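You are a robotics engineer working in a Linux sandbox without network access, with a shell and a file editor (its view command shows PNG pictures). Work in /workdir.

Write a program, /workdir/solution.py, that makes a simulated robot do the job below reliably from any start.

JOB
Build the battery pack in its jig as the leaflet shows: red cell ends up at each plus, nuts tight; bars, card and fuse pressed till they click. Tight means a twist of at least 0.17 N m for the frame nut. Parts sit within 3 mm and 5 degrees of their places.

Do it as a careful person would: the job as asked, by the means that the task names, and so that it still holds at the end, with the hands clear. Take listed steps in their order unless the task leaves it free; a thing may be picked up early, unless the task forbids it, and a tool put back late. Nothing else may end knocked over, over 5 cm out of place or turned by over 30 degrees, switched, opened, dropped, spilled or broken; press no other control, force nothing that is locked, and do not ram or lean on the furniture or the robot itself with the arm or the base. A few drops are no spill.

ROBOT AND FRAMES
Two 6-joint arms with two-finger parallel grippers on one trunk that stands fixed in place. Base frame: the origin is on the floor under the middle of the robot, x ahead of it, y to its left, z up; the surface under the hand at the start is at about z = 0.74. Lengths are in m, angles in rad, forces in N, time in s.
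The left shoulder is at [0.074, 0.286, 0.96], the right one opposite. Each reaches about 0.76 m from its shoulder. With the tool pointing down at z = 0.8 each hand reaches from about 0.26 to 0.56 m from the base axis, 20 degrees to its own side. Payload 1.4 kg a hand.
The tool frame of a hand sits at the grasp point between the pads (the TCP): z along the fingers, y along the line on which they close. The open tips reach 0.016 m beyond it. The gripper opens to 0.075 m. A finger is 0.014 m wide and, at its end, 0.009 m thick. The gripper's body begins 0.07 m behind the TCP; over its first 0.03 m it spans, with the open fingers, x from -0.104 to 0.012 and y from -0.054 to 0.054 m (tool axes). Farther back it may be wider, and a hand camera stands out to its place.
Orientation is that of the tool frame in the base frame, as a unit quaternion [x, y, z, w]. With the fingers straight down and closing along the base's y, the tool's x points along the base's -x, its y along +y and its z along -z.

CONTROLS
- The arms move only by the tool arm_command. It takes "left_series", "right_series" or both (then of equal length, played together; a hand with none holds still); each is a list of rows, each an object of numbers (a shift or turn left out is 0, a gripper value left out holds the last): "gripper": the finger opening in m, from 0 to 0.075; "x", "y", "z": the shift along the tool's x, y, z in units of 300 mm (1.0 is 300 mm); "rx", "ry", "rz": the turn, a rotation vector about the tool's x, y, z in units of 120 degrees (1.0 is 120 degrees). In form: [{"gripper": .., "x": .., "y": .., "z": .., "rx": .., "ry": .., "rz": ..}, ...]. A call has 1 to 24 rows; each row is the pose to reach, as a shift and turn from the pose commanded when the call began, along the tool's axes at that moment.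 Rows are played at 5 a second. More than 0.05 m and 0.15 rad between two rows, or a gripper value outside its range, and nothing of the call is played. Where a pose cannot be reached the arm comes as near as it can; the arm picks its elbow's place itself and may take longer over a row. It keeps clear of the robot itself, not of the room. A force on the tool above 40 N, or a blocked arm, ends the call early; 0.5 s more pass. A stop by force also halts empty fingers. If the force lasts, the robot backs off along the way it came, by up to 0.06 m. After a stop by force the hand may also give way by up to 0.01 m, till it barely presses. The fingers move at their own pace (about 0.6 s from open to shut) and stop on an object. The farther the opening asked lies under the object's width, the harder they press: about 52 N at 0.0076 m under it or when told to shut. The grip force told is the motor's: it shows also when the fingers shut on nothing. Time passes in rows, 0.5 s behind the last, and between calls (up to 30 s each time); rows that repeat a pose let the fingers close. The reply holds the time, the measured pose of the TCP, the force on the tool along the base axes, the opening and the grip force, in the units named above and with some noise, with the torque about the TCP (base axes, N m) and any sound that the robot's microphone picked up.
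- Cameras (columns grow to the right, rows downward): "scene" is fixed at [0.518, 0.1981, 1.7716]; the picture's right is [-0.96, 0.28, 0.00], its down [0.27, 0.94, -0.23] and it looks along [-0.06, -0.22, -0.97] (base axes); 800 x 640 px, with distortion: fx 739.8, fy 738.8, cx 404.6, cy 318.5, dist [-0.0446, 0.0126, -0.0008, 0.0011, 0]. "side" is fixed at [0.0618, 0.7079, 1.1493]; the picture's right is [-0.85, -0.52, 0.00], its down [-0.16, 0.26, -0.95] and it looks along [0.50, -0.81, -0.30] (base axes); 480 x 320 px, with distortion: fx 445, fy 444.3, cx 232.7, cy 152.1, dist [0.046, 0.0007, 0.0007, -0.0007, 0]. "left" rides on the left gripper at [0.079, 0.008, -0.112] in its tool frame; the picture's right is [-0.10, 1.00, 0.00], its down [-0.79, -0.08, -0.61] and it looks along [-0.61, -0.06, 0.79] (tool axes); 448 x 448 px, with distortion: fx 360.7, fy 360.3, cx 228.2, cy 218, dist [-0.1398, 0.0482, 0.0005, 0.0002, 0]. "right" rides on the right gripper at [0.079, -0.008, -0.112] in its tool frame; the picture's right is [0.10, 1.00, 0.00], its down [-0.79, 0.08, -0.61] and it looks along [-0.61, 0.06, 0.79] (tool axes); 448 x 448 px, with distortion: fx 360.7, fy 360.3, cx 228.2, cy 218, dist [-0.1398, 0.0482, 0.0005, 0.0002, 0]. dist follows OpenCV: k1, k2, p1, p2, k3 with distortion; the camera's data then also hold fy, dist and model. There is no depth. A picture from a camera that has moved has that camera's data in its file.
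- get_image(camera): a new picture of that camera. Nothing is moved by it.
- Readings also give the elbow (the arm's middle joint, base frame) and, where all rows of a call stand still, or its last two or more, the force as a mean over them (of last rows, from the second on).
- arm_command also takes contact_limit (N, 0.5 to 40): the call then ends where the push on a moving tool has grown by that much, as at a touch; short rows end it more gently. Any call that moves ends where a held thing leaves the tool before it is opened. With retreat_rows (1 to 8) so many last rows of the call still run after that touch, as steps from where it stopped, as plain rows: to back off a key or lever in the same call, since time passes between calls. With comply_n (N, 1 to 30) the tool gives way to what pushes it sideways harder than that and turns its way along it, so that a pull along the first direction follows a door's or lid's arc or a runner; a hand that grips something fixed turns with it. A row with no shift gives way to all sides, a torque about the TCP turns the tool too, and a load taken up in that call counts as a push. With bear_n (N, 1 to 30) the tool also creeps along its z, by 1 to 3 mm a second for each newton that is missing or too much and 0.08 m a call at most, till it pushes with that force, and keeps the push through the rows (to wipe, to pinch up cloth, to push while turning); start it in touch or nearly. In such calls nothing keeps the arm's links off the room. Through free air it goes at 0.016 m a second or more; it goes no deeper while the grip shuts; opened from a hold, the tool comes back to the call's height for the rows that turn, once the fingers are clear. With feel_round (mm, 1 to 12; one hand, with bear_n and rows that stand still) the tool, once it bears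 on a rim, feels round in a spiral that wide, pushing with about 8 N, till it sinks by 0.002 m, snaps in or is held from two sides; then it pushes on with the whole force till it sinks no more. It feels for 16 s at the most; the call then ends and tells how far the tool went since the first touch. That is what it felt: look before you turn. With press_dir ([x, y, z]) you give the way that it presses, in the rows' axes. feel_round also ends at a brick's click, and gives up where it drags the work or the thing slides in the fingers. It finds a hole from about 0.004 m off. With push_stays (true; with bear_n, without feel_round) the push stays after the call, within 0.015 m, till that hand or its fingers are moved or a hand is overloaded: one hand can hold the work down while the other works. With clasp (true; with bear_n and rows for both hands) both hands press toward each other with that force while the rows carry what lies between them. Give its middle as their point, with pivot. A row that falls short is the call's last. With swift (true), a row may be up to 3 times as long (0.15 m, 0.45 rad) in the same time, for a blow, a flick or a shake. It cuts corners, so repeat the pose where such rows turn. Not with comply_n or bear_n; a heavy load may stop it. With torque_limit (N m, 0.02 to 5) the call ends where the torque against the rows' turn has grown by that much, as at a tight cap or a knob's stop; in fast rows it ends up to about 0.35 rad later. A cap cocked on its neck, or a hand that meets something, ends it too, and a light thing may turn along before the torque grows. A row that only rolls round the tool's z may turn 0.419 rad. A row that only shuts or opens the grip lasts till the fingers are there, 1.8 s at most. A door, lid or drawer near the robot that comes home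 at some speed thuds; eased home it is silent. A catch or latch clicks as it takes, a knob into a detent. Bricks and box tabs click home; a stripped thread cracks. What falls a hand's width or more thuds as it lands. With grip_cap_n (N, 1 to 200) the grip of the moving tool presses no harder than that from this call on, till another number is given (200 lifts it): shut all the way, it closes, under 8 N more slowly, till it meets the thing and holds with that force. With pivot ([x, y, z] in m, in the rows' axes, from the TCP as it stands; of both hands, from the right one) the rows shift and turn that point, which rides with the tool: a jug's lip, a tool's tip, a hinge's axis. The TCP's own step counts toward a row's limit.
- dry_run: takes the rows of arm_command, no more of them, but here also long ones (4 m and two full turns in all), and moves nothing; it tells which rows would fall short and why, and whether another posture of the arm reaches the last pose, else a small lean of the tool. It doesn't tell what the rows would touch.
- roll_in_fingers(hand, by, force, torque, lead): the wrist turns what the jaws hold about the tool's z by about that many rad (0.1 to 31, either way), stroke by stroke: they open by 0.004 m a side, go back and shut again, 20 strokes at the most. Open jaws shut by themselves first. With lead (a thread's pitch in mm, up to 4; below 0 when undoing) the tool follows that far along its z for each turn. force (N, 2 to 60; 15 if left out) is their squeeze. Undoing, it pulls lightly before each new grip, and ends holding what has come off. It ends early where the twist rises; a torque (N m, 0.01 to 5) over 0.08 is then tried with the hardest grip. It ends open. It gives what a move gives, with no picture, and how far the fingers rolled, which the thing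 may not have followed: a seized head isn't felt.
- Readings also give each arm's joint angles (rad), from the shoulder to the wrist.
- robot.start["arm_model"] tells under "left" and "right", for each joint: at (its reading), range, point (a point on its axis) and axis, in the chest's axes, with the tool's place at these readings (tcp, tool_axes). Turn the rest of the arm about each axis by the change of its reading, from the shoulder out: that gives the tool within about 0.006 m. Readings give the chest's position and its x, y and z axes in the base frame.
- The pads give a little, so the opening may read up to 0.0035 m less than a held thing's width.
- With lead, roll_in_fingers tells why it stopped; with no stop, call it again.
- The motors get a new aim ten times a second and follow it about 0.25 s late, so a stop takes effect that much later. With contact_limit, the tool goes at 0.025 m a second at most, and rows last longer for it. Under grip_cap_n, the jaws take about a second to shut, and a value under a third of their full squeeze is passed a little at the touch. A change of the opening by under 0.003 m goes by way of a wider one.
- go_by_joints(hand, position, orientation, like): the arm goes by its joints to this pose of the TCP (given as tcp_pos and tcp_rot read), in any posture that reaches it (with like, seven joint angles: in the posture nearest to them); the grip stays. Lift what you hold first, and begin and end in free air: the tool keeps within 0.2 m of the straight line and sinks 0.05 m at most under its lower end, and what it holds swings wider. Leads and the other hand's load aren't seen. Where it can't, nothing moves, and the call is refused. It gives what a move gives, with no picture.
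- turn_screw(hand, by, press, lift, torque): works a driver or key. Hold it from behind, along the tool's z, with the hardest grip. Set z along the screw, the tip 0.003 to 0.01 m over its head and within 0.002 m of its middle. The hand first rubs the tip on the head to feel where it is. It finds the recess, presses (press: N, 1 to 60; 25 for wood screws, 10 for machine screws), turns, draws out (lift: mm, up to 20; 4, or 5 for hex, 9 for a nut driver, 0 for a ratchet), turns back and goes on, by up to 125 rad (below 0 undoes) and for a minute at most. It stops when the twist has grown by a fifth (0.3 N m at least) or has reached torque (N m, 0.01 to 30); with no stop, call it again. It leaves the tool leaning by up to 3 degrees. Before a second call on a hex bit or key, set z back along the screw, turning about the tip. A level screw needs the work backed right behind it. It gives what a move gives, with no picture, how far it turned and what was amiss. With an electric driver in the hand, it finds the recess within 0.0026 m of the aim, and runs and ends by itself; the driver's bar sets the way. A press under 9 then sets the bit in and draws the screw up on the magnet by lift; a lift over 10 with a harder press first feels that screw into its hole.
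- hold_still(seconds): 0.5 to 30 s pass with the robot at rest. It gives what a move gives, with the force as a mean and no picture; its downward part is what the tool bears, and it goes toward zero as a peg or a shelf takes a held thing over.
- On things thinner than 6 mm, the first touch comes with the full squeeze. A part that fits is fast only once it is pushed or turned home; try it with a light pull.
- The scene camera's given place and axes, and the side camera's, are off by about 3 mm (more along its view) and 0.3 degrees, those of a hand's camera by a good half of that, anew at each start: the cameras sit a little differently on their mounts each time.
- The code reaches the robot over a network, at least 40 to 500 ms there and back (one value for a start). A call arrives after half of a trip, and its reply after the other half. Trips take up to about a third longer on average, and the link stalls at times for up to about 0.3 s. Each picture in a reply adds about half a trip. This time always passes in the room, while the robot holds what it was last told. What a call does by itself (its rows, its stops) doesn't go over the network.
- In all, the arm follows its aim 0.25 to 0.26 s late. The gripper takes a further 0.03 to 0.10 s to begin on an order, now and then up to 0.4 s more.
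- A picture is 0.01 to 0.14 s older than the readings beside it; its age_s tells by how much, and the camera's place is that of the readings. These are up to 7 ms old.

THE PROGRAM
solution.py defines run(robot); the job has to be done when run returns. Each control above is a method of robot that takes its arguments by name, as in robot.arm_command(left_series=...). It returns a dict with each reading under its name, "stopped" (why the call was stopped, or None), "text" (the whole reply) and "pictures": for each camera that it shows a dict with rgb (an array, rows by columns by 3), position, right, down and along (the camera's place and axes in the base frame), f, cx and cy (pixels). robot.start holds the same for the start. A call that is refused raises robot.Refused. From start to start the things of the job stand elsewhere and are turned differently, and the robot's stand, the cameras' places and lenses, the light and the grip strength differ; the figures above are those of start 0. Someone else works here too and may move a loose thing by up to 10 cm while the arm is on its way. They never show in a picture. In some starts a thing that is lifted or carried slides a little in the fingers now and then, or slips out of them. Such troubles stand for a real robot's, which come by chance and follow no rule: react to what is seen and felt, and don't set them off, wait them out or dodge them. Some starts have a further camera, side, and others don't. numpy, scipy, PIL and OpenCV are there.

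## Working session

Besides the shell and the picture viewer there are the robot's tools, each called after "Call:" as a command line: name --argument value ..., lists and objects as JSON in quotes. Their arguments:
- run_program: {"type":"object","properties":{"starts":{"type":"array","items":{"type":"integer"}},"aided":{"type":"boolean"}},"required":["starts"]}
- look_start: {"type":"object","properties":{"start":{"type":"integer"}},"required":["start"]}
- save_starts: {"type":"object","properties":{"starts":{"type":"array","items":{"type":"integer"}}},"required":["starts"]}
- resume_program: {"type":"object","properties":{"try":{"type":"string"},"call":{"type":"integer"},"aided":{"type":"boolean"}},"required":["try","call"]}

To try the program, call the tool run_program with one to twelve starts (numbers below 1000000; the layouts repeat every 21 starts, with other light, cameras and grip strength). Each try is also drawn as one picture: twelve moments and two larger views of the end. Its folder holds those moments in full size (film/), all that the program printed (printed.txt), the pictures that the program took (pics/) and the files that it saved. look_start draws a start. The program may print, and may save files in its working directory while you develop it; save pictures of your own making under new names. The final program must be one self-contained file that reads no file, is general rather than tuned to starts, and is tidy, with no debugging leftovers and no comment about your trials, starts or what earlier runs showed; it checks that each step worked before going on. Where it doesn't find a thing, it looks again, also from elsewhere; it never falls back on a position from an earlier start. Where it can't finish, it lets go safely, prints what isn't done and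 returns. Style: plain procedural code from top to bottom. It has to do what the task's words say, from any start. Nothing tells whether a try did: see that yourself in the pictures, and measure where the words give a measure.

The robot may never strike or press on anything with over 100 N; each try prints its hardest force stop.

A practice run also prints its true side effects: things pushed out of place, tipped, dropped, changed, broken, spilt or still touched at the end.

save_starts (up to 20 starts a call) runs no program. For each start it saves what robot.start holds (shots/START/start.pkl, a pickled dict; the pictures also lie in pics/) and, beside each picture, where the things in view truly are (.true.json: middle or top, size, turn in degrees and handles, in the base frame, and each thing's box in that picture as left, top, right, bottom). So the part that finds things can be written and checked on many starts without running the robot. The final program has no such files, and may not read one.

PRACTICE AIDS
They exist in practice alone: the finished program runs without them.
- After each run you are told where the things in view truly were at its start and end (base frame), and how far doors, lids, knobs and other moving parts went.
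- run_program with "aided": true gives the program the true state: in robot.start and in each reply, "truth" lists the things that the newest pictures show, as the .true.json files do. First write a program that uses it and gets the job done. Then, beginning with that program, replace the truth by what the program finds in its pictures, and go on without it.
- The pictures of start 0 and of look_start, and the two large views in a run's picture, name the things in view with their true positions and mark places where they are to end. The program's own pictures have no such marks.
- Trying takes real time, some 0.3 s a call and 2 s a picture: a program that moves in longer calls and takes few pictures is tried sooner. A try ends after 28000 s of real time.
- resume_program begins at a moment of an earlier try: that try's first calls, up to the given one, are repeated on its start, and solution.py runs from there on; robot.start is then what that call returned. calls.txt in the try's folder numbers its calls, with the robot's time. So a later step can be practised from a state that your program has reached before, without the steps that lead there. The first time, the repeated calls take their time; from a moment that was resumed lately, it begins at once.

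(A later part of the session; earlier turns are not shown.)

```bash
cd /workdir; for f in dev/hooks.py dev/run1.py dev/side.py lg.sh sh.py crop.py lib.py t2.py dd.py rk.py p1.py; do echo "=== $f"; cat $f; done; ls runs shots | head -100
```

```text
=== dev/hooks.py
import pickle,os,time,traceback
from PIL import Image
np.set_printoptions(linewidth=200,suppress=True,precision=2)
D=Record(n=0,t=0,t0=time.time(),pics=0)
def fmt(v): return '['+' '.join(f'{x:.1f}' for x in v)+']'
def six(v): return fmt(np.asarray(v)*[1,1,1,57.3,57.3,57.3])
class Spy:
    def __init__(s,r): s.r=r; s.start=r.start; s.Refused=r.Refused
    def __getattr__(s,name):
        f=getattr(s.r,name)
        def g(**k):
            r=f(**k); D.n+=1
            if 'time' in r:
                D.t=r['time']; h=k.get('hand') or ('left' if 'left_series' in k else 'right'); rows=k.get(h+'_series',[])
                std=('time','left','right','chest')
                extra=[l for l in r['text'].split('\n') if not l.startswith(std) or 'hand' in l[:12]]
                last=[rows[-1].get(c,0)*300 for c in 'xyz'] if rows else []
                a=[x for x in world.arms if x.name==h][0]
                print(f"  {D.n} t{D.t:.0f} {name[:4]} {h[0]} n{len(rows)} d{fmt(a.read[:3,:3]@last) if rows else ''} got{fmt(read_pose(r,h)[:3,3]-a.read[:3,3])} F{fmt(r[h+'_wrist_force'])} gap{r[h+'_finger_gap']*1000:.1f}",{a:b for a,b in k.items() if 'series' not in a} or '',r['stopped'] or '',*extra)
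            elif name=='dry_run': print(' ',D.n,'dry',r['text'][:100])
            return r
        return g
def draw(shot,s=2):
    im=cv2.resize(np.uint8(shot.rgb),None,fx=s,fy=s,interpolation=cv2.INTER_CUBIC)
    pl=placed(known())
    if pl:
        sg=in_sight(shot,where(shot.camera),pl,pl)
        for p in pixels_of(shot,sg.edges[:,:3]): cv2.circle(im,tuple(np.round(((p+.5)*s-.5)*16).astype(int)),9,(255,0,255),-1,cv2.LINE_AA,4)
    return im
def state():
    return {k:v for k,v in world.__dict__.items() if k not in('robot','last')}
def slim():
    for t in world.things: t.__dict__.pop('grips',None); t.__dict__.pop('result',None)
def checkpoint(extra=None):
    slim(); pickle.dump((state(),D.n,extra),open(f'ck{D.n:04d}.pkl','wb')); print('CHECKPOINT',D.n,f'real {time.time()-D.t0:.0f}s')
_develop=develop
def develop(picture,camera):
    shapes=[t.__dict__.pop('shape') for t in world.things]; slim()
    pickle.dump((picture,camera,state()),open(f'p{D.n:04d}.pkl','wb'))
    for t,s in zip(world.things,shapes): t.shape=s
    return _develop(picture,camera)
_look=look
def look(arm):
    before=where(arm); loc=[t.local for t in world.things]
    shot=_look(arm); out=[]
    for t,l in zip(world.things,loc):
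        if t.found and t.seen is not None:
            d=offset(l,t.local); big=length(d[:3])>.4 or t is arm.held
            if big or not t.seen: out.append(f"{t.kind}{'' if t.seen else '!!'} {t.result.support:.2f}/{t.result.colour:.2f}"+(six(d) if big else '') if t.result else t.kind+'!!none')
    print(f'  {D.n} look {arm.name[0]} hand',six(offset(before,where(arm))),' '.join(out))
    return shot
_pick=pick
def pick(leg):
    pit=lambda M:round(np.arctan2(-M[2,0],-M[2,2])/DEG)
    print(f"PICK {leg.thing.kind} {leg.arm.name} at{fmt(where(leg.thing)[:3,3])} cost {leg.cost:.1f} legs {len(leg.legs)} pitch {pit(where(leg.thing)@leg.grip)}/{pit(where(leg.base)@leg.end@leg.grip)} pad{fmt(apply(leg.grip,(0,0,PAD)))}")
    return _pick(leg)
def restore(robot,path):
    st,D.n,extra=pickle.load(open(path,'rb')); world.__dict__.update(st); world.robot=robot
    for t in world.things: t.shape=shape_of(t.kind)
    for s,n in zip(world.seats,leaflet_steps()): s.__dict__.update({k:v for k,v in n.__dict__.items() if k!='thing'})
    return extra
=== dev/run1.py
def run(robot):
    robot=Spy(robot)
    set_up(robot); get_bearings()
    print([(t.kind,t.found) for t in world.things if not t.found])
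    try:
        for seat in world.seats:
            checkpoint(); fill_seat(seat)
        checkpoint(); look_from_above()
    except Exception: traceback.print_exc(file=__import__('sys').stdout)
=== dev/side.py
def run(robot):
    robot=Spy(robot)
    set_up(robot); get_bearings()
    room=room_around()
    for thing in [t for t in known() if t.kind in('red bar','yellow bar','nut','card','fuse','blue bar')]+[first('plus cell'),first('minus cell')]:
        mid=apply(where(thing),thing.shape.middle); got=[]
        cands=[(yaw,p) for p in(60,50,40,30,20) for yaw in range(-180,180,15)]
        tools=np.array([pointing_down(mid,y*DEG,p*DEG)@pose((-28,0,-22)) for y,p in cands])
        cr=crowding(tools,np.full(len(tools),69),room)
        for arm in world.arms:
            c=cr+strain(arm,tools)+strain(arm,raised(tools,40))+np.array([(60-p)/6 for y,p in cands])+100*(body_room(tools)<190)
            for k in np.argsort(c):
                if c[k]<12 and all(abs(cands[k][0]-y)>=45 for y,_,_ in got) and len(got)<3: got.append((cands[k][0],arm,tools[k]))
        for y,arm,tool in got:
            print('VIEW',thing.kind,y,arm.name,round(np.arctan2(-tool[2,0],-tool[2,2])/DEG))
            try:
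                travel(arm,raised(tool,40),75); go(arm,tool); look(arm); go(arm,raised(tool,40))
            except Exception as e: print(e)
    look_from_above()
=== lg.sh
#!/bin/bash
# lg.sh run [from] [to]
sed -e "s/; the commanded pose is now the measured one//g; s/'press_dir': \[[^]]*\]//; s/stopped in row [0-9]* ([a-z]* hand): //g" /workdir/runs/$1/printed.txt | awk -v a=${2:-0} -v b=${3:-99999} '{ if ($1 ~ /^[0-9]+$/) n=$1+0; if (n>=a && n<=b) print }' | cut -c1-${W:-330}
=== sh.py
# usage: sh.py run n1 n2 ... : replays the looks and draws overlays (prefix r: raw)
from lib import *
def load(run,n):
    pic,cam,st=pickle.load(open(f'/workdir/runs/{run}/p{n:04d}.pkl','rb')); world.__dict__.update(st)
    for t in world.things: t.shape=shape_of(t.kind)
    return pic,cam
def relook(run,n):
    pic,cam=load(run,n)
    class Rb:
        def get_image(s,camera): return {'pictures':{camera:pic}}
    world.robot=Rb()
    return look(cam.parent) if cam.parent else develop(pic,cam)
if __name__=='__main__':
    ims=[]
    for a in sys.argv[2:]:
        shot=relook(sys.argv[1],int(a.lstrip('r'))); s=2 if shot.camera.parent else 1
        im=cv2.resize(np.uint8(shot.rgb),None,fx=s,fy=s,interpolation=cv2.INTER_CUBIC) if a[0]=='r' else draw(shot,s)
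        if len(sys.argv)>6: im=cv2.resize(im,None,fx=.7,fy=.7,interpolation=cv2.INTER_AREA)
        cv2.putText(im,a,(5,25),0,.8,(255,255,0),2); ims.append(im)
    save(grid(ims,2 if len(ims)<5 else 3),'/workdir/v/a.png')
=== crop.py
# usage: crop.py run:n:x0:y0:size[:o] ...
from sh import *
ims=[]
for a in sys.argv[1:]:
    p=a.split(':'); run,n,x0,y0,sz=p[0],*map(int,p[1:5]); s=max(2,round(640/sz))
    if len(p)>5: shot=relook(run,n); im=draw(shot,s)
    else: pic,cam=load(run,n); im=cv2.resize(np.uint8(pic['rgb']),None,fx=s,fy=s,interpolation=cv2.INTER_CUBIC)
    im=im[y0*s:(y0+sz)*s,x0*s:(x0+sz)*s].copy(); cv2.putText(im,str(n),(5,25),0,.8,(255,255,0),2); ims.append(im)
save(grid(ims,min(3,len(ims))),'/workdir/v/a.png')
=== lib.py
import pickle,time,sys,os,glob
def source(parts):
    return ''.join(open(f'/workdir/src/{p}.py').read() for p in parts)
PARTS=['a_geom','col']+sorted(os.path.basename(p)[:-3] for p in glob.glob('/workdir/src/[b-y]_*.py'))
for p in PARTS: exec(compile(open(f'/workdir/src/{p}.py').read(),p+'.py','exec'))
from PIL import Image
np.set_printoptions(linewidth=200,suppress=True,precision=2)
def save(a,p): Image.fromarray(a).save(p)
def grid(ims,n):
    h=max(i.shape[0] for i in ims); w=max(i.shape[1] for i in ims)
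    out=np.zeros((h*((len(ims)+n-1)//n),w*n,3),np.uint8)
    for k,i in enumerate(ims): out[(k//n)*h:(k//n)*h+i.shape[0],(k%n)*w:(k%n)*w+i.shape[1]]=i
    return out
def getviews(run):
    L,s=pickle.load(open(f'/workdir/runs/{run}/log.pkl','rb')); V=[]
    for l in L:
        if 'pic' in l[2]:
            c=dict(l[2]['pic']); c['name']=l[1]['camera']; c['state']=l[2]['state']; V.append(c)
    return V,s
def logged(c):
    for a in world.arms:
        note_pose(a,camera_pose(c)@np.linalg.inv(a.mount) if a.name==c['name'] else read_pose(c['state'],a.name)); a.gap=1000*c['state'][a.name+'_finger_gap']
    return develop(c,world.scene if c['name']=='scene' else [a for a in world.arms if a.name==c['name']][0].camera)
def draw(shot,s=2,extra=()):
    im=cv2.resize(np.uint8(shot.rgb),None,fx=s,fy=s,interpolation=cv2.INTER_CUBIC)
    cs,_=cv2.findContours(cv2.resize(shot.mask,None,fx=s,fy=s),cv2.RETR_LIST,cv2.CHAIN_APPROX_NONE); cv2.drawContours(im,cs,-1,(0,255,255),1)
    pl=placed(known())+list(extra)
    if pl:
        sg=in_sight(shot,where(shot.camera),pl,pl)
        for p in pixels_of(shot,sg.edges[:,:3]): cv2.circle(im,tuple(np.round(((p+.5)*s-.5)*16).astype(int)),9,(255,0,255),-1,cv2.LINE_AA,4)
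    return im
def logrun(k): return getviews(f'008_start{k}' if k<12 else f'009_start{k}')
=== t2.py
from lib import *
SH={k:shape_of(k) for k in SOLIDS}
kinds=['jig','cell rack','card rack','holder','frame']+['plus cell']*4+['minus cell']*4+['card','yellow bar','blue bar','red bar','nut','nut','fuse']
ims=[]
for k in map(int,sys.argv[2:]):
    V,s=logrun(k)
    world.__dict__.update(state=np.zeros(STATES),spread=np.zeros((STATES,STATES)),used=0,nodes=[],things=[],top=None,strangers=0)
    world.table=add_node(None,pose((0,0,740)),[0,0,10,0,0,0])
    world.scene=add_node(None,camera_pose(s['pictures']['scene']),[3,3,5,.005,.005,.005],balance=None)
    world.arms=[add_arm('left',1,s),add_arm('right',-1,s)]
    world.things=[add_node(world.table,np.eye(4),np.zeros(6),kind=kind,shape=SH[kind],found=False) for kind in kinds]
    shot=logged(V[0]); survey_table(shot); world.strangers*=0; t=time.time(); out=[]
    for i,th in enumerate(world.things):
        ok=search(shot,th,[] if th.kind=='card' else [ON_BACK if th.kind=='fuse' else ON_END]); L=world.last
        nxt=[r for r in L[1:] if length((where(r[1])@r[2])[:2,3]-where(th)[:2,3])>15]
        if not ok: out.append(th.kind+' MISSING')
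        elif i>4 and (i+1==len(kinds) or kinds[i+1]!=th.kind): out.append(f"{th.kind[:6]} {L[0][4].support:.2f}/{L[0][4].colour:.2f}"+(f"({nxt[0][4].support:.2f}/{nxt[0][4].colour:.2f})" if nxt else ''))
    print(k,f'{time.time()-t:.0f}s',' '.join(out),flush=True)
    survey_table(shot); sc=shot
    o=np.uint8(sample(draw(shot,1),plan_view(shot,0))); o[world.strangers>0,1]//=2; o[world.top==0]//=2
    save(o[::-1,::-1][50:380,100:].copy(),f'v/det{k}.png')
    out=[]
    for c in V[1:]:
        shot=logged(c); a=shot.camera.parent
        if a.gap>25: calibrate_camera(shot,a)
        align(shot); out.append(f'{world.last.support:.2f}')
        for th in known():
            if track(shot,th) is False: out.append(f'{th.kind}!{th.result.support:.2f}/{th.result.colour:.2f}')
    print('    ',' '.join(out),'table',table_level().round(1),[offset(a.read,where(a))*[1,1,1,57,57,57] for a in world.arms],flush=True)
    [t.__dict__.pop("result",None) for t in world.things]; world.last=None
    pickle.dump(world.__dict__,open(f'v/w{k}.pkl','wb'))
=== dd.py
from lib import *
ims=[]
for a in sys.argv[1:]:
    k,kind,where_=a.split(':'); k=int(k); kind=kind.replace('_',' ')
    V,s=logrun(k); world.__dict__.update(pickle.load(open(f'v/w{k}.pkl','rb'))); shot=logged(V[0])
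    th=[t for t in world.things if t.kind==kind][-1]
    if where_:
        h,local=homes_of(th)[int(where_)]
        for o in known():
            if o.kind==kind and length(where(o)[:3,3]-(where(first(h))@local)[:3,3])<8: o.found=False
        settle(th,first(h),local,[0.8, 0.8, 0.3, 0.02, 0.03, 0.02]); th.found=False
    r=fit_part(shot,th); W=moved(where(th),r.motion); pl=[(th.shape,W)]
    sg=in_sight(shot,where(shot.camera),pl,pl+placed(known(th))); c=pixels_of(shot,apply(W,th.shape.middle)); s=10
    x0,y0=np.int32(c)-28; im=cv2.resize(np.uint8(shot.rgb[y0:y0+56,x0:x0+56]),None,fx=s,fy=s,interpolation=cv2.INTER_CUBIC); raw=im.copy()
    P=lambda p:tuple(np.int32((p-(x0,y0)+.5)*s))
    for p in pixels_of(shot,sg.edges[:,:3]): cv2.circle(im,P(p),2,(255,0,255),-1)
    for p,cc in zip(pixels_of(shot,sg.probes),sg.colours):
        v=float(sample(colour_map(shot,cc),p[None,None])[0,0]); cv2.circle(im,P(p),3,(int(255*(1-v)),int(255*v),0) ,-1 if list(COLOURS)[cc]=='green' else 1)
    cv2.putText(im,f'{a} {r.support:.2f}/{r.colour:.2f}',(5,20),0,.7,(255,255,0),2); ims.append(im)
save(grid(ims,4),'v/a.png')
=== rk.py
from lib import *
ims=[]
for k in map(int,sys.argv[1:]):
    V,s=logrun(k); world.__dict__.update(pickle.load(open(f'v/w{k}.pkl','rb')))
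    shot=logged(V[0]); R=where(first('cell rack'))
    g=lattice(np.arange(130,-260,-.8),np.arange(260,-260,-.8),[66]).reshape(488,-1,3)
    o=np.uint8(np.clip(sample(shot.rgb,pixels_of(shot,pose(R[:3,3])[:3,3]+g))*shot.camera.balance*1.15,0,255))
    for t in known():
        if t.kind.endswith('cell'):
            p=where(t)[:3,3]-R[:3,3]; cv2.circle(o,(int((260-p[1])/.8),int((130-p[0])/.8)),19,(255,0,255) if t.kind[0]=='p' else (0,255,255),1)
    cv2.putText(o,str(k),(5,20),0,.7,(255,255,0),2); ims.append(o)
save(grid(ims,3),'v/a.png')
=== p1.py
from lib import *
class Rb:
    def dry_run(self,**k): return {'text':'every row'}
for k in map(int,sys.argv[1:]):
    world.__dict__.update(pickle.load(open(f'v/w{k}.pkl','rb'))); world.robot=Rb()
    done=[]; out=[]; t0=time.time()
    for s in leaflet_steps():
        c=[t for t in known(*done) if t.kind==s.kind]
        if not c: out.append(s.kind+' MISSING'); continue
        try:
            p=choose_leg(c,s); t=p.thing
            pit=lambda M:round(np.arctan2(-M[2,0],-M[2,2])/DEG)
            if p.cost>4: out.append(f"{s.kind} {''.join('LR'[l[2]] for l in p.legs)} {p.cost:.0f} p{pit(p.start@p.grip)}/{pit(p.end@p.grip)}"+(f" roll{(p.start@p.grip)[2,1]*57:.0f}" if abs((p.start@p.grip)[2,1])>.08 else ''))
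        except Trouble: out.append(s.kind+' NOPLAN '+str(where(c[0])[:2,3].round())); t=c[0]
        done.append(t); settle(t,first(s.base),s.local,np.zeros(6))
    print(k,where(first('jig'))[:2,3].round(),f'{time.time()-t0:.0f}s',' | '.join(out),flush=True)
runs:
001_start0
003_start0
004_start2
005_start2
006_start2
007_start0
007_start2
007_start3
008_start0
008_start1
008_start10
008_start11
008_start2
008_start3
008_start4
008_start5
008_start6
008_start7
008_start8
008_start9
009_start12
009_start13
009_start14
009_start15
009_start16
009_start17
009_start18
009_start19
010_start0
010_start1
010_start2
011_start2
012_start2
012_start3
012_start4
013_start2
013_start3
013_start4
014_start10
014_start2
014_start9
015_start2
015_start9

shots:
0
1
10
11
12
13
14
15
16
17
18
19
2
3
4
5
6
7
8
9
```

View /workdir/start0/pics/000_scene.png

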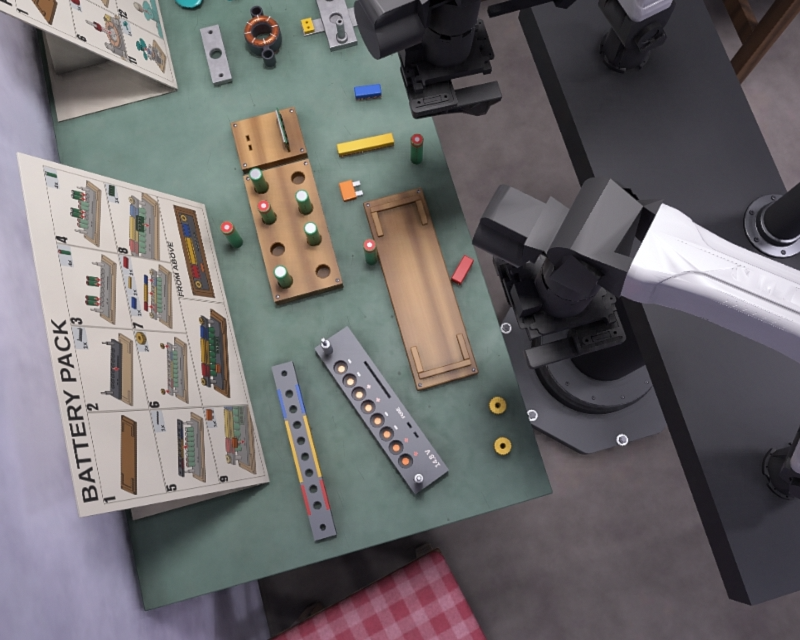

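```bash
cd /workdir; grep -n "PICK\|CHECKPOINT" runs/014_start9/printed.txt | cut -c1-150 | tail -30; W=260 ./lg.sh 014_start9 | awk '/PICK frame/{f=1} f' | head -150
```

```text
100:PICK plus cell right at[554.7 -98.9 747.1] cost 1.2 legs 1 pitch 30/30 pad[-0.0 0.0 56.0]
129:CHECKPOINT 104 real 300s
130:PICK plus cell right at[612.2 -140.3 743.4] cost 1.8 legs 1 pitch 30/30 pad[0.0 -0.0 56.0]
156:CHECKPOINT 125 real 335s
157:PICK minus cell right at[500.2 -99.1 747.1] cost 1.2 legs 1 pitch 22/22 pad[-0.0 0.0 56.0]
186:CHECKPOINT 149 real 398s
187:PICK minus cell right at[500.1 -49.3 747.0] cost 1.1 legs 1 pitch 23/22 pad[-0.0 -0.0 56.0]
212:CHECKPOINT 169 real 438s
213:PICK minus cell right at[554.5 -148.5 747.1] cost 0.9 legs 1 pitch 23/22 pad[0.0 0.0 56.0]
239:CHECKPOINT 190 real 505s
240:PICK minus cell left at[555.0 0.5 746.8] cost 1.5 legs 1 pitch 30/30 pad[-0.0 -0.0 56.0]
270:CHECKPOINT 215 real 563s
271:PICK frame left at[596.3 209.3 742.7] cost 3.2 legs 1 pitch 30/30 pad[-0.0 0.0 11.0]
301:CHECKPOINT 240 real 632s
302:PICK nut left at[321.0 226.9 742.9] cost 0.4 legs 1 pitch 0/0 pad[-0.0 0.0 10.0]
336:CHECKPOINT 265 real 986s
337:PICK nut left at[403.0 235.4 743.1] cost 1.1 legs 1 pitch 0/0 pad[0.0 0.0 10.0]
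365:CHECKPOINT 287 real 1073s
366:PICK blue bar left at[453.1 -16.3 743.1] cost 3.6 legs 1 pitch 0/0 pad[0.0 -0.0 15.0]
392:CHECKPOINT 308 real 1114s
393:PICK yellow bar right at[398.4 -279.8 743.3] cost 9.9 legs 2 pitch 23/22 pad[0.0 0.0 15.0]
421:PICK yellow bar left at[340.1 -139.5 744.4] cost 2.5 legs 1 pitch 0/0 pad[0.0 -0.0 15.0]
451:CHECKPOINT 360 real 1209s
452:PICK red bar left at[426.2 298.7 743.5] cost 1.0 legs 1 pitch 0/0 pad[-0.0 -0.0 15.0]
479:CHECKPOINT 382 real 1261s
485:PICK card right at[501.2 -226.2 747.3] cost 4.2 legs 1 pitch 27/30 pad[-3.0 0.0 30.0]
514:CHECKPOINT 411 real 1352s
516:PICK fuse right at[380.5 -177.3 747.8] cost 16.5 legs 2 pitch 15/15 pad[-5.5 0.0 22.0]
541:PICK fuse right at[320.4 -275.2 747.8] cost 7.2 legs 1 pitch -30/60 pad[-5.5 0.0 22.0]
570:CHECKPOINT 460 real 1452s
PICK frame left at[596.3 209.3 742.7] cost 3.2 legs 1 pitch 30/30 pad[-0.0 0.0 11.0]
  216 t412 arm_ l n10 d[210.4 236.5 -58.4] got[210.2 236.4 -57.3] F[3.7 -0.5 0.0] gap44.0  
  217 look l hand [1.5 -0.7 0.3 -0.0 0.2 -0.0] frame 0.95/0.77[0.5 1.6 0.0 -0.2 -0.0 -0.1]
  218 t414 arm_ l n4 d[1.2 1.3 -20.6] got[1.1 0.8 -18.0] F[1.9 0.3 1.3] gap44.0  
  219 look l hand [-0.4 0.3 0.6 -0.1 -0.1 0.1] frame 0.94/0.76[0.0 0.8 0.0 -0.0 -0.0 0.1]
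  220 t416 arm_ l n4 d[-0.6 1.9 -22.7] got[-2.4 1.2 -23.9] F[5.1 0.1 1.6] gap43.6  
  221 t417 arm_ l n2 d[1.6 0.5 1.2] got[2.7 0.2 0.5] F[5.6 0.6 1.1] gap43.7  
  222 t418 arm_ l n2 d[-1.1 0.3 0.7] got[-0.4 -0.4 0.2] F[5.6 -0.1 -0.3] gap43.7  
  223 t418 arm_ l n2 d[-0.7 0.6 0.5] got[-2.0 0.8 0.2] F[4.4 0.2 -1.4] gap43.7  
  224 t420 arm_ l n3 d[-0.0 0.0 -0.0] got[1.1 -0.2 2.7] F[-4.2 -0.9 -0.2] gap29.0  
  225 t421 arm_ l n4 d[-0.1 0.2 40.5] got[-0.8 -0.5 36.0] F[-0.4 -0.1 -1.1] gap29.0  
  226 t424 arm_ l n12 d[-209.9 -159.6 83.3] got[-210.8 -157.4 85.6] F[3.0 -0.4 0.3] gap29.0  
  227 look l hand [1.1 0.4 0.1 -0.2 -0.1 -0.1] frame 0.89/0.64[0.0 -0.4 1.5 -0.3 0.0 0.0] card!! 0.43/0.01
  228 t426 arm_ l n3 d[0.1 -3.0 -19.4] got[-0.4 -4.0 -17.0] F[-0.5 0.0 0.5] gap29.0  
  229 t427 arm_ l n2 d[0.6 1.1 -2.4] got[0.5 1.5 -2.5] F[-0.4 -0.7 1.2] gap29.0  
  230 look l hand [-0.5 0.0 0.0 -0.1 -0.0 0.2] frame 0.87/0.64[-0.0 0.1 -0.1 0.1 0.1 -0.0] card!! 0.47/0.07
  231 t428 arm_ l n2 d[0.1 0.0 -2.0] got[-0.5 -0.7 -2.2] F[-2.7 1.0 -0.6] gap29.0  
  232 t429 arm_ l n2 d[0.4 0.6 0.1] got[-0.1 0.4 -1.6] F[2.9 -0.1 -1.0] gap29.0  
  233 t430 arm_ l n2 d[0.5 0.2 1.7] got[-0.6 1.0 1.6] F[2.1 -0.9 -0.6] gap29.0  
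  234 t431 arm_ l n2 d[1.0 -0.9 0.2] got[1.3 -1.0 1.3] F[-1.0 0.2 -1.4] gap29.0  
  235 t432 arm_ l n2 d[-0.3 0.1 -1.1] got[-0.2 -0.3 -0.1] F[0.9 0.3 0.4] gap29.0  
   before [-0.0 -0.5 29.9 0.1 -0.3 -0.1] [0.2 -0.4 29.9]
  236 t451 arm_ l n10 d[0.0 -0.0 0.0] got[0.0 -1.2 -31.7] F[-3.3 4.1 9.6] gap29.0 {'bear_n': 8, , 'feel_round': 3}  the left tool went since the first touch: [0.0007, 0.0001, -0.0005]
   after [0.2 -1.5 -1.3 -1.4 0.5 -0.1] [0.2 -1.5 -1.3]
  237 look l hand [0.4 1.3 -1.2 -0.4 -0.1 -0.2] frame 0.87/0.49[0.0 0.3 0.5 1.2 0.0 -0.1]
   seen [1.6 -0.2 0.1 -0.3 0.3 0.2] [1.6 -0.2 0.1]
  238 t453 arm_ l n3 d[0.0 -0.0 0.0] got[0.2 1.7 -2.9] F[0.4 0.2 1.5] gap36.0  
  239 t454 arm_ l n4 d[0.2 0.4 40.4] got[1.3 -1.0 37.9] F[0.2 0.0 -1.6] gap36.0  
  240 look l hand [1.4 0.0 0.2 -0.1 0.1 0.0] frame 0.91/0.75[-0.3 -0.3 -0.4 -0.2 -1.7 -0.1] card!! 0.39/0.05
   seated [1.3 -0.5 -0.3 -0.5 -1.4 0.2] [1.3 -0.6 -0.3]
CHECKPOINT 240 real 632s
PICK nut left at[321.0 226.9 742.9] cost 0.4 legs 1 pitch 0/0 pad[-0.0 0.0 10.0]
  241 t460 arm_ l n21 d[-72.7 170.8 -65.6] got[-73.4 172.7 -61.9] F[0.1 -0.8 2.4] gap36.0  
  242 look l hand [-1.4 -0.5 0.4 -0.0 -0.2 -0.0] 
  243 t462 arm_ l n4 d[-1.4 -1.7 -23.2] got[-2.1 -1.2 -22.8] F[0.4 -0.2 0.8] gap36.0  
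  244 look l hand [-1.4 0.5 0.3 -0.1 -0.2 -0.3] 
  245 t464 arm_ l n4 d[0.1 -1.6 -20.3] got[-0.1 -1.0 -20.3] F[-0.4 -0.2 0.6] gap36.0  
  246 t465 arm_ l n3 d[-0.0 -0.0 -0.0] got[0.1 0.1 -0.3] F[0.0 0.5 0.4] gap21.1  
  247 t466 arm_ l n4 d[0.2 0.3 40.2] got[1.2 -0.5 38.1] F[0.4 1.0 -0.9] gap21.1  
  248 t472 arm_ l n23 d[71.0 -67.8 82.6] got[71.0 -67.8 82.7] F[-2.9 1.7 -1.4] gap21.1  
  249 look l hand [0.5 -0.2 0.6 -0.1 -0.1 0.0] nut 0.69/0.40[-0.6 -0.3 0.4 -1.2 2.0 0.0]
  250 t473 arm_ l n3 d[0.8 0.1 -16.2] got[-0.4 -1.1 -15.1] F[0.0 -0.5 0.4] gap21.1  
  251 t474 arm_ l n2 d[1.2 0.9 -1.2] got[0.5 0.7 -1.4] F[-0.8 0.8 -0.3] gap21.1  
  252 t475 arm_ l n2 d[0.6 0.3 0.2] got[0.5 1.2 -0.3] F[2.9 -1.3 -1.0] gap21.1  
  253 look l hand [-0.5 -0.3 0.5 -0.1 0.1 0.2] nut 0.66/0.42[-0.0 -0.0 0.0 -0.0 -0.0 -0.0]
  254 t476 arm_ l n2 d[0.6 -0.5 -1.1] got[-0.1 -0.4 0.2] F[-1.5 0.6 -0.9] gap21.1  
  255 t477 arm_ l n2 d[0.6 -0.2 -1.3] got[1.2 -1.8 -1.6] F[0.7 0.7 1.7] gap21.1  
  256 t478 arm_ l n2 d[-0.7 1.5 0.2] got[-0.7 1.6 -0.6] F[0.6 -0.1 -1.2] gap21.1  
   before [-0.0 -0.1 15.9 -0.0 -0.0 -0.0] [0.0 0.1 15.9]
  257 t496 arm_ l n10 d[0.0 -0.0 0.0] got[-0.8 -2.8 -10.7] F[0.9 1.0 9.1] gap21.1 {'bear_n': 8, , 'feel_round': 3}  the left tool went since the first touch: [0.0005, 0.0, -0.0012]
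   after [1.7 0.9 5.3 -1.2 0.9 -0.3] [-0.6 -1.8 5.3]
  258 look l hand [2.5 0.4 -0.0 -0.3 0.2 -0.2] nut 0.62/0.44[-0.1 -0.1 1.6 -0.4 0.5 0.0]
   seen [-0.8 -0.1 6.9 -1.4 1.7 -0.1] [0.6 0.6 6.9]
  259 t571 roll l n0 d got[-5.8 0.4 -1.9] F[0.9 -1.0 -0.6] gap74.9 {'hand': 'left', 'by': 12, 'force': 15, 'torque': 0.25, 'lead': 1.5}  fingers rolled: 9.599 strokes: 4
   nut [-4.4 0.9 4.9]
  260 t634 roll l n0 d got[2.4 -0.3 -2.0] F[2.4 -0.8 -0.7] gap54.8 {'hand': 'left', 'by': 12, 'force': 15, 'torque': 0.25, 'lead': 1.5}  fingers rolled: 12.008 strokes: 5
   nut [-2.1 -0.5 3.1]
  261 t694 roll l n0 d got[0.4 1.2 -2.4] F[-0.6 -0.7 0.2] gap54.8 {'hand': 'left', 'by': 12, 'force': 15, 'torque': 0.25, 'lead': 1.5}  fingers rolled: 12.008 strokes: 5
   nut [-1.4 -0.5 1.0]
  262 t764 roll l n0 d got[1.0 1.5 -0.1] F[-2.0 0.6 0.2] gap74.5 {'hand': 'left', 'by': 12, 'force': 15, 'torque': 0.25, 'lead': 1.5} the twist at the wrist rose to the torque asked for fingers rolled: 3.944 strokes: 4 stopped: the twist at the wrist rose to t
   nut [-0.7 2.3 0.7]
  263 t765 arm_ l n3 d[0.0 0.0 0.0] got[-0.4 0.0 -0.3] F[0.4 0.6 0.3] gap28.9  
  264 t766 arm_ l n4 d[0.2 0.5 40.5] got[0.1 -0.3 38.9] F[0.5 0.2 -1.7] gap28.9  
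  265 look l hand [-0.6 1.0 0.7 -0.1 -0.0 0.2] nut 0.66/0.45[1.1 0.2 0.7 -0.3 0.5 -0.0]
   seated [-0.2 -1.5 1.3 -1.5 0.7 22.2] [-0.9 1.2 1.3]
CHECKPOINT 265 real 986s
PICK nut left at[403.0 235.4 743.1] cost 1.1 legs 1 pitch 0/0 pad[0.0 0.0 10.0]
  266 t772 arm_ l n22 d[11.0 75.1 -82.1] got[8.8 73.9 -79.5] F[-0.7 -0.4 1.6] gap37.1  
  267 look l hand [-0.8 -1.3 1.1 -0.1 -0.1 -0.4] nut 0.72/0.56[-0.4 -0.3 0.6 0.9 0.0 -0.0] nut 0.84/0.80[0.4 -0.1 0.0 0.0 0.0 0.0]
  268 t774 arm_ l n4 d[1.7 0.0 -22.6] got[1.5 1.4 -22.8] F[0.3 -0.7 1.2] gap37.1  
  269 look l hand [0.1 -0.9 0.4 -0.1 0.1 -0.1] 
  270 t775 arm_ l n3 d[-0.4 -0.8 -19.7] got[-0.6 0.4 -19.6] F[-0.1 -0.1 0.9] gap37.1  
  271 t776 arm_ l n2 d[0.4 -1.0 -0.3] got[0.0 -0.5 -1.3] F[-2.2 0.5 0.3] gap37.1  
  272 t777 arm_ l n2 d[0.5 -0.5 1.0] got[0.1 -1.0 -0.4] F[1.7 0.3 -0.9] gap37.1  
  273 t778 arm_ l n2 d[0.4 0.6 1.4] got[1.1 0.4 1.0] F[0.0 -0.1 -1.6] gap37.1  
  274 t780 arm_ l n3 d[0.0 0.0 0.0] got[-0.1 0.7 0.3] F[0.8 0.2 -0.4] gap21.3  
  275 t781 arm_ l n4 d[0.2 0.3 40.3] got[0.4 0.3 40.0] F[0.0 -0.2 -2.2] gap21.3  
  276 t785 arm_ l n15 d[-16.2 -290.8 83.3] got[-18.1 -291.4 84.6] F[-1.0 0.4 -0.1] gap21.3  
  277 look l hand [-3.5 -0.0 0.5 -0.1 -0.4 -0.3] nut 0.62/0.72[-0.1 -0.2 -0.1 0.7 -0.5 0.0]
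  278 t786 arm_ l n3 d[1.0 -2.1 -17.4] got[0.1 0.4 -16.8] F[0.2 -0.1 0.7] gap21.3  
  279 t787 arm_ l n2 d[1.1 -2.1 -0.6] got[2.3 -2.7 -1.3] F[0.1 -0.1 -0.5] gap21.3  
  280 look l hand [1.1 -0.2 0.2 -0.1 -0.0 0.1] nut 0.69/0.73[0.4 0.7 -1.0 0.6 -0.3 0.0]
  281 t788 arm_ l n2 d[-0.9 1.5 -0.2] got[-1.2 1.7 -0.8] F[2.8 -2.5 2.1] gap21.3  
   before [-0.4 -0.1 16.1 -0.2 -0.2 0.1] [-0.3 -0.1 16.1]
  282 t806 arm_ l n10 d[-0.0 0.0 0.0] got[-2.0 -1.8 -1.9] F[2.8 0.2 10.9] gap21.3 {'bear_n': 8, , 'feel_round': 3}  the left tool went since the first touch: [-0.0001, -0.0004, 0.0]
   after [-2.5 -2.7 14.2 -1.6 -0.0 -0.4] [-2.4 -2.6 14.2]
  283 look l hand [-1.6 -1.4 -1.3 0.1 0.2 -0.3] nut 0.62/0.75[0.2 0.4 -0.3 1.3 -0.8 0.0]
   seen [-0.3 -1.6 15.2 -0.5 -0.9 -0.1] [-0.2 -1.6 15.2]
  284 t830 roll l n0 d got[3.6 7.1 -15.2] F[-4.4 2.5 -0.1] gap5.3 {'hand': 'left', 'by': 12, 'force': 15, 'torque': 0.25, 'lead': 1.5} the grip shut on nothing heard: thud fingers rolled: 3.491 strokes: 2 stopped: the grip shut on nothing
   nut [-0.7 1.6 -0.5]
  285 t831 arm_ l n3 d[0.0 0.0 -0.0] got[-0.2 0.4 -0.6] F[1.9 -1.5 0.5] gap29.4  
  286 t832 arm_ l n4 d[0.0 0.9 40.5] got[0.4 0.7 40.9] F[-4.1 3.3 -1.3] gap29.4  
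  287 look l hand [-0.6 -0.4 -0.4 -0.2 -0.1 0.1] nut!! 0.19/0.00
   seated [-0.7 1.6 -0.5 -1.5 -3.4 -84.3] [-0.7 1.6 -0.5]
CHECKPOINT 287 real 1073s
PICK blue bar left at[453.1 -16.3 743.1] cost 3.6 legs 1 pitch 0/0 pad[0.0 -0.0 15.0]
  288 t836 arm_ l n12 d[65.4 33.0 -81.5] got[64.7 33.6 -79.6] F[0.0 -1.4 0.2] gap26.2  
  289 look l hand [-0.9 0.1 0.9 -0.2 -0.1 -0.0] 
  290 t838 arm_ l n4 d[0.6 -2.1 -21.0] got[0.8 -0.7 -21.9] F[-0.1 -0.6 0.9] gap26.2  
  291 look l hand [-0.4 -0.7 0.7 -0.2 -0.1 -0.1] 
  292 t840 arm_ l n3 d[-0.9 -1.1 -19.0] got[-0.9 -0.5 -19.0] F[-0.1 0.7 1.2] gap26.2  
  293 t841 arm_ l n3 d[0.0 0.0 0.0] got[0.7 -0.7 0.1] F[-1.6 1.6 1.6] gap14.6  
  294 t842 arm_ l n4 d[0.1 0.6 40.7] got[-1.5 1.5 36.8] F[0.3 -0.2 -0.7] gap14.6  
  295 t848 arm_ l n24 d[-62.8 2.9 81.8] got[-63.6 3.4 81.3] F[-0.8 -1.1 -0.8] gap14.6  
  296 t849 arm_ l n1 d[-0.0 -0.3 -13.3] got[0.7 -0.1 -11.3] F[1.9 -1.6 0.2] gap14.6  
  297 look l hand [0.4 0.5 0.4 -0.0 -0.2 0.3] blue bar 0.81/0.85[0.2 0.9 0.0 -1.9 -0.2 -0.2]
  298 t850 arm_ l n3 d[-0.4 -2.7 -17.7] got[0.5 -5.3 -16.2] F[-1.6 2.9 -1.4] gap14.6  
  299 t851 arm_ l n2 d[-0.9 2.4 -1.6] got[-2.2 2.6 -2.8] F[1.7 -2.4 0.2] gap14.6  
  300 t852 arm_ l n2 d[1.3 -0.3 1.2] got[1.4 -0.3 1.3] F[-1.9 2.6 -0.8] gap14.6  
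  301 look l hand [0.2 0.7 0.5 -0.1 -0.1 0.2] blue bar 0.85/0.90[0.1 -0.0 -0.1 -0.0 -0.1 0.0] nut!! 0.39/0.18
  302 t854 arm_ l n2 d[-0.9 -0.2 -1.4] got[-1.5 -1.9 -0.2] F[0.4 1.4 0.7] gap14.6  
  303 t855 arm_ l n2 d[0.6 1.7 -1.2] got[0.5 1.4 -1.4] F[-2.3 2.0 -0.5] gap14.6  
   before [-0.1 -0.2 8.1 0.3 0.0 0.0] [-0.1 -0.2 8.1]
  304 t857 arm_ l n10 d[0.0 -0.0 -0.0] got[1.2 1.7 -5.3] F[3.0 -4.3 6.3] gap14.6 {'bear_n': 25, , 'feel_round': 3} it sank and bears again, or is held from two sides the left tool went since the first touch: [0.0002, 0.0005, -0.0009] heard: snap it sank and be
   after [1.4 1.7 3.0 0.1 -0.7 0.2] [1.4 1.7 3.0]
  305 look l hand [0.1 -0.2 -0.3 -0.2 -0.0 0.2] blue bar 0.81/0.89[0.0 1.0 1.9 2.7 0.1 0.0] nut!! 0.17/0.13
   seen [1.2 2.8 5.1 2.7 -0.8 -0.0] [1.3 2.8 5.1]
  306 t859 arm_ l n3 d[0.0 0.0 -0.0] got[-0.7 -1.1 -1.3] F[0.5 -0.3 1.3] gap21.5  
  307 t860 arm_ l n4 d[0.2 0.7 40.6] got[-0.5 2.0 36.6] F[0.3 -0.6 -1.5] gap21.5  
  308 look l hand [0.9 0.3 0.1 -0.1 -0.0 0.1] blue bar 0.88/0.91[-0.1 -0.2 0.8 -1.0 -0.0 0.2] nut!! 0.25/0.03
   seated [1.2 2.5 5.9 1.7 -0.8 0.1] [1.2 2.5 5.9]
CHECKPOINT 308 real 1114s
PICK yellow bar right at[398.4 -279.8 743.3] cost 9.9 legs 2 pitch 23/22 pad[0.0 0.0 15.0]
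  309 t866 arm_ l n21 d[-196.0 536.7 95.7] got[-195.1 535.0 97.2] F[0.2 0.1 -0.4] gap21.5  
  310 t869 arm_ r n11 d[192.6 239.2 -185.1] got[192.7 241.1 -183.7] F[-1.4 0.6 1.2] gap29.7  
  311 look r hand [-0.5 -0.3 0.2 -0.0 0.0 0.1] yellow bar 0.96/0.38[0.4 -0.3 0.0 -0.0 0.0 -0.0]
  312 t871 arm_ r n4 d[0.1 -1.2 -21.6] got[-0.7 -1.5 -23.2] F[-0.3 0.2 0.9] gap29.7  
  313 look r hand [-0.9 0.1 0.1 -0.1 -0.0 0.1] 
  314 t872 arm_ r n3 d[-0.0 1.0 -18.8] got[-0.7 0.4 -18.9] F[-1.5 -0.1 1.3] gap29.7  
  315 t874 arm_ r n2 d[0.7 0.6 0.1] got[0.2 -0.1 0.1] F[-0.7 -0.3 -0.1] gap29.7  
  316 t874 arm_ r n2 d[0.5 0.7 -0.0] got[1.8 0.6 0.1] F[-1.5 0.1 0.9] gap29.7  
  317 t876 arm_ r n2 d[-1.2 0.1 -0.2] got[-1.7 -0.1 -0.8] F[0.9 0.7 0.1] gap29.7  
  318 t877 arm_ r n3 d[0.0 -0.0 0.0] got[0.1 -0.1 0.1] F[0.2 -0.7 0.4] gap14.4  
  319 t878 arm_ r n4 d[0.3 -0.1 40.4] got[1.4 0.5 39.8] F[-1.0 0.0 -0.6] gap14.4  
  320 t882 arm_ r n14 d[-58.6 134.7 -19.5] got[-60.1 132.5 -19.8] F[2.4 1.1 -0.8] gap14.4  
  321 look r hand [-0.0 -0.5 0.1 0.3 0.2 0.4] yellow bar 0.86/0.32[-0.2 1.9 0.2 0.2 0.1 0.1]
  322 t883 arm_ r n3 d[2.7 3.7 -16.0] got[3.4 4.0 -14.9] F[-0.4 0.3 0.6] gap14.4  
  323 t884 arm_ r n2 d[-0.5 -0.8 -1.1] got[-0.2 0.2 -1.0] F[-1.3 -1.2 0.8] gap14.4  
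  324 look r hand [-0.8 0.8 -0.1 0.1 -0.1 0.1] yellow bar 0.90/0.39[-0.0 -0.3 0.3 0.3 -0.0 -0.1]
  325 t886 arm_ r n2 d[-0.8 -2.2 -2.8] got[0.6 -2.9 -2.7] F[-1.0 -1.0 0.4] gap14.4  
  326 t887 arm_ r n2 d[-1.3 0.7 -0.1] got[-1.4 1.0 -0.4] F[0.2 0.0 0.0] gap14.4  
  327 t888 arm_ r n2 d[-0.0 -0.4 0.3] got[0.0 0.0 0.0] F[1.0 -0.4 -0.7] gap14.4  
  328 t888 arm_ r n2 d[-0.0 -0.4 0.3] got[-1.8 -0.8 -0.4] F[1.7 1.3 -2.4] gap14.4  
  329 t890 arm_ r n2 d[1.8 0.3 0.7] got[1.4 -0.8 0.8] F[-0.2 0.6 -1.1] gap14.4  
  330 t890 arm_ r n2 d[0.4 1.2 -2.1] got[2.0 2.4 -0.6] F[-2.1 -0.1 0.9] gap14.4  
  331 t891 arm_ r n2 d[-1.5 -1.2 -1.5] got[-1.4 -0.6 -0.9] F[-1.5 -1.3 3.9] gap14.4  
  332 t892 arm_ r n2 d[-0.1 -0.6 -0.6] got[0.1 -0.5 -0.2] F[-0.1 -0.2 6.7] gap14.4  
  333 t894 arm_ r n3 d[0.0 0.0 0.0] got[-0.4 -0.1 -1.4] F[0.5 -0.8 0.0] gap21.7  
  334 t895 arm_ r n4 d[0.5 -0.3 40.5] got[0.5 -0.7 38.8] F[-0.4 -0.6 -1.7] gap21.7  
  335 look r hand [0.1 0.2 0.5 0.1 0.2 0.2] yellow bar 0.89/0.29[0.4 -0.0 0.6 0.1 0.2 -0.1]
```

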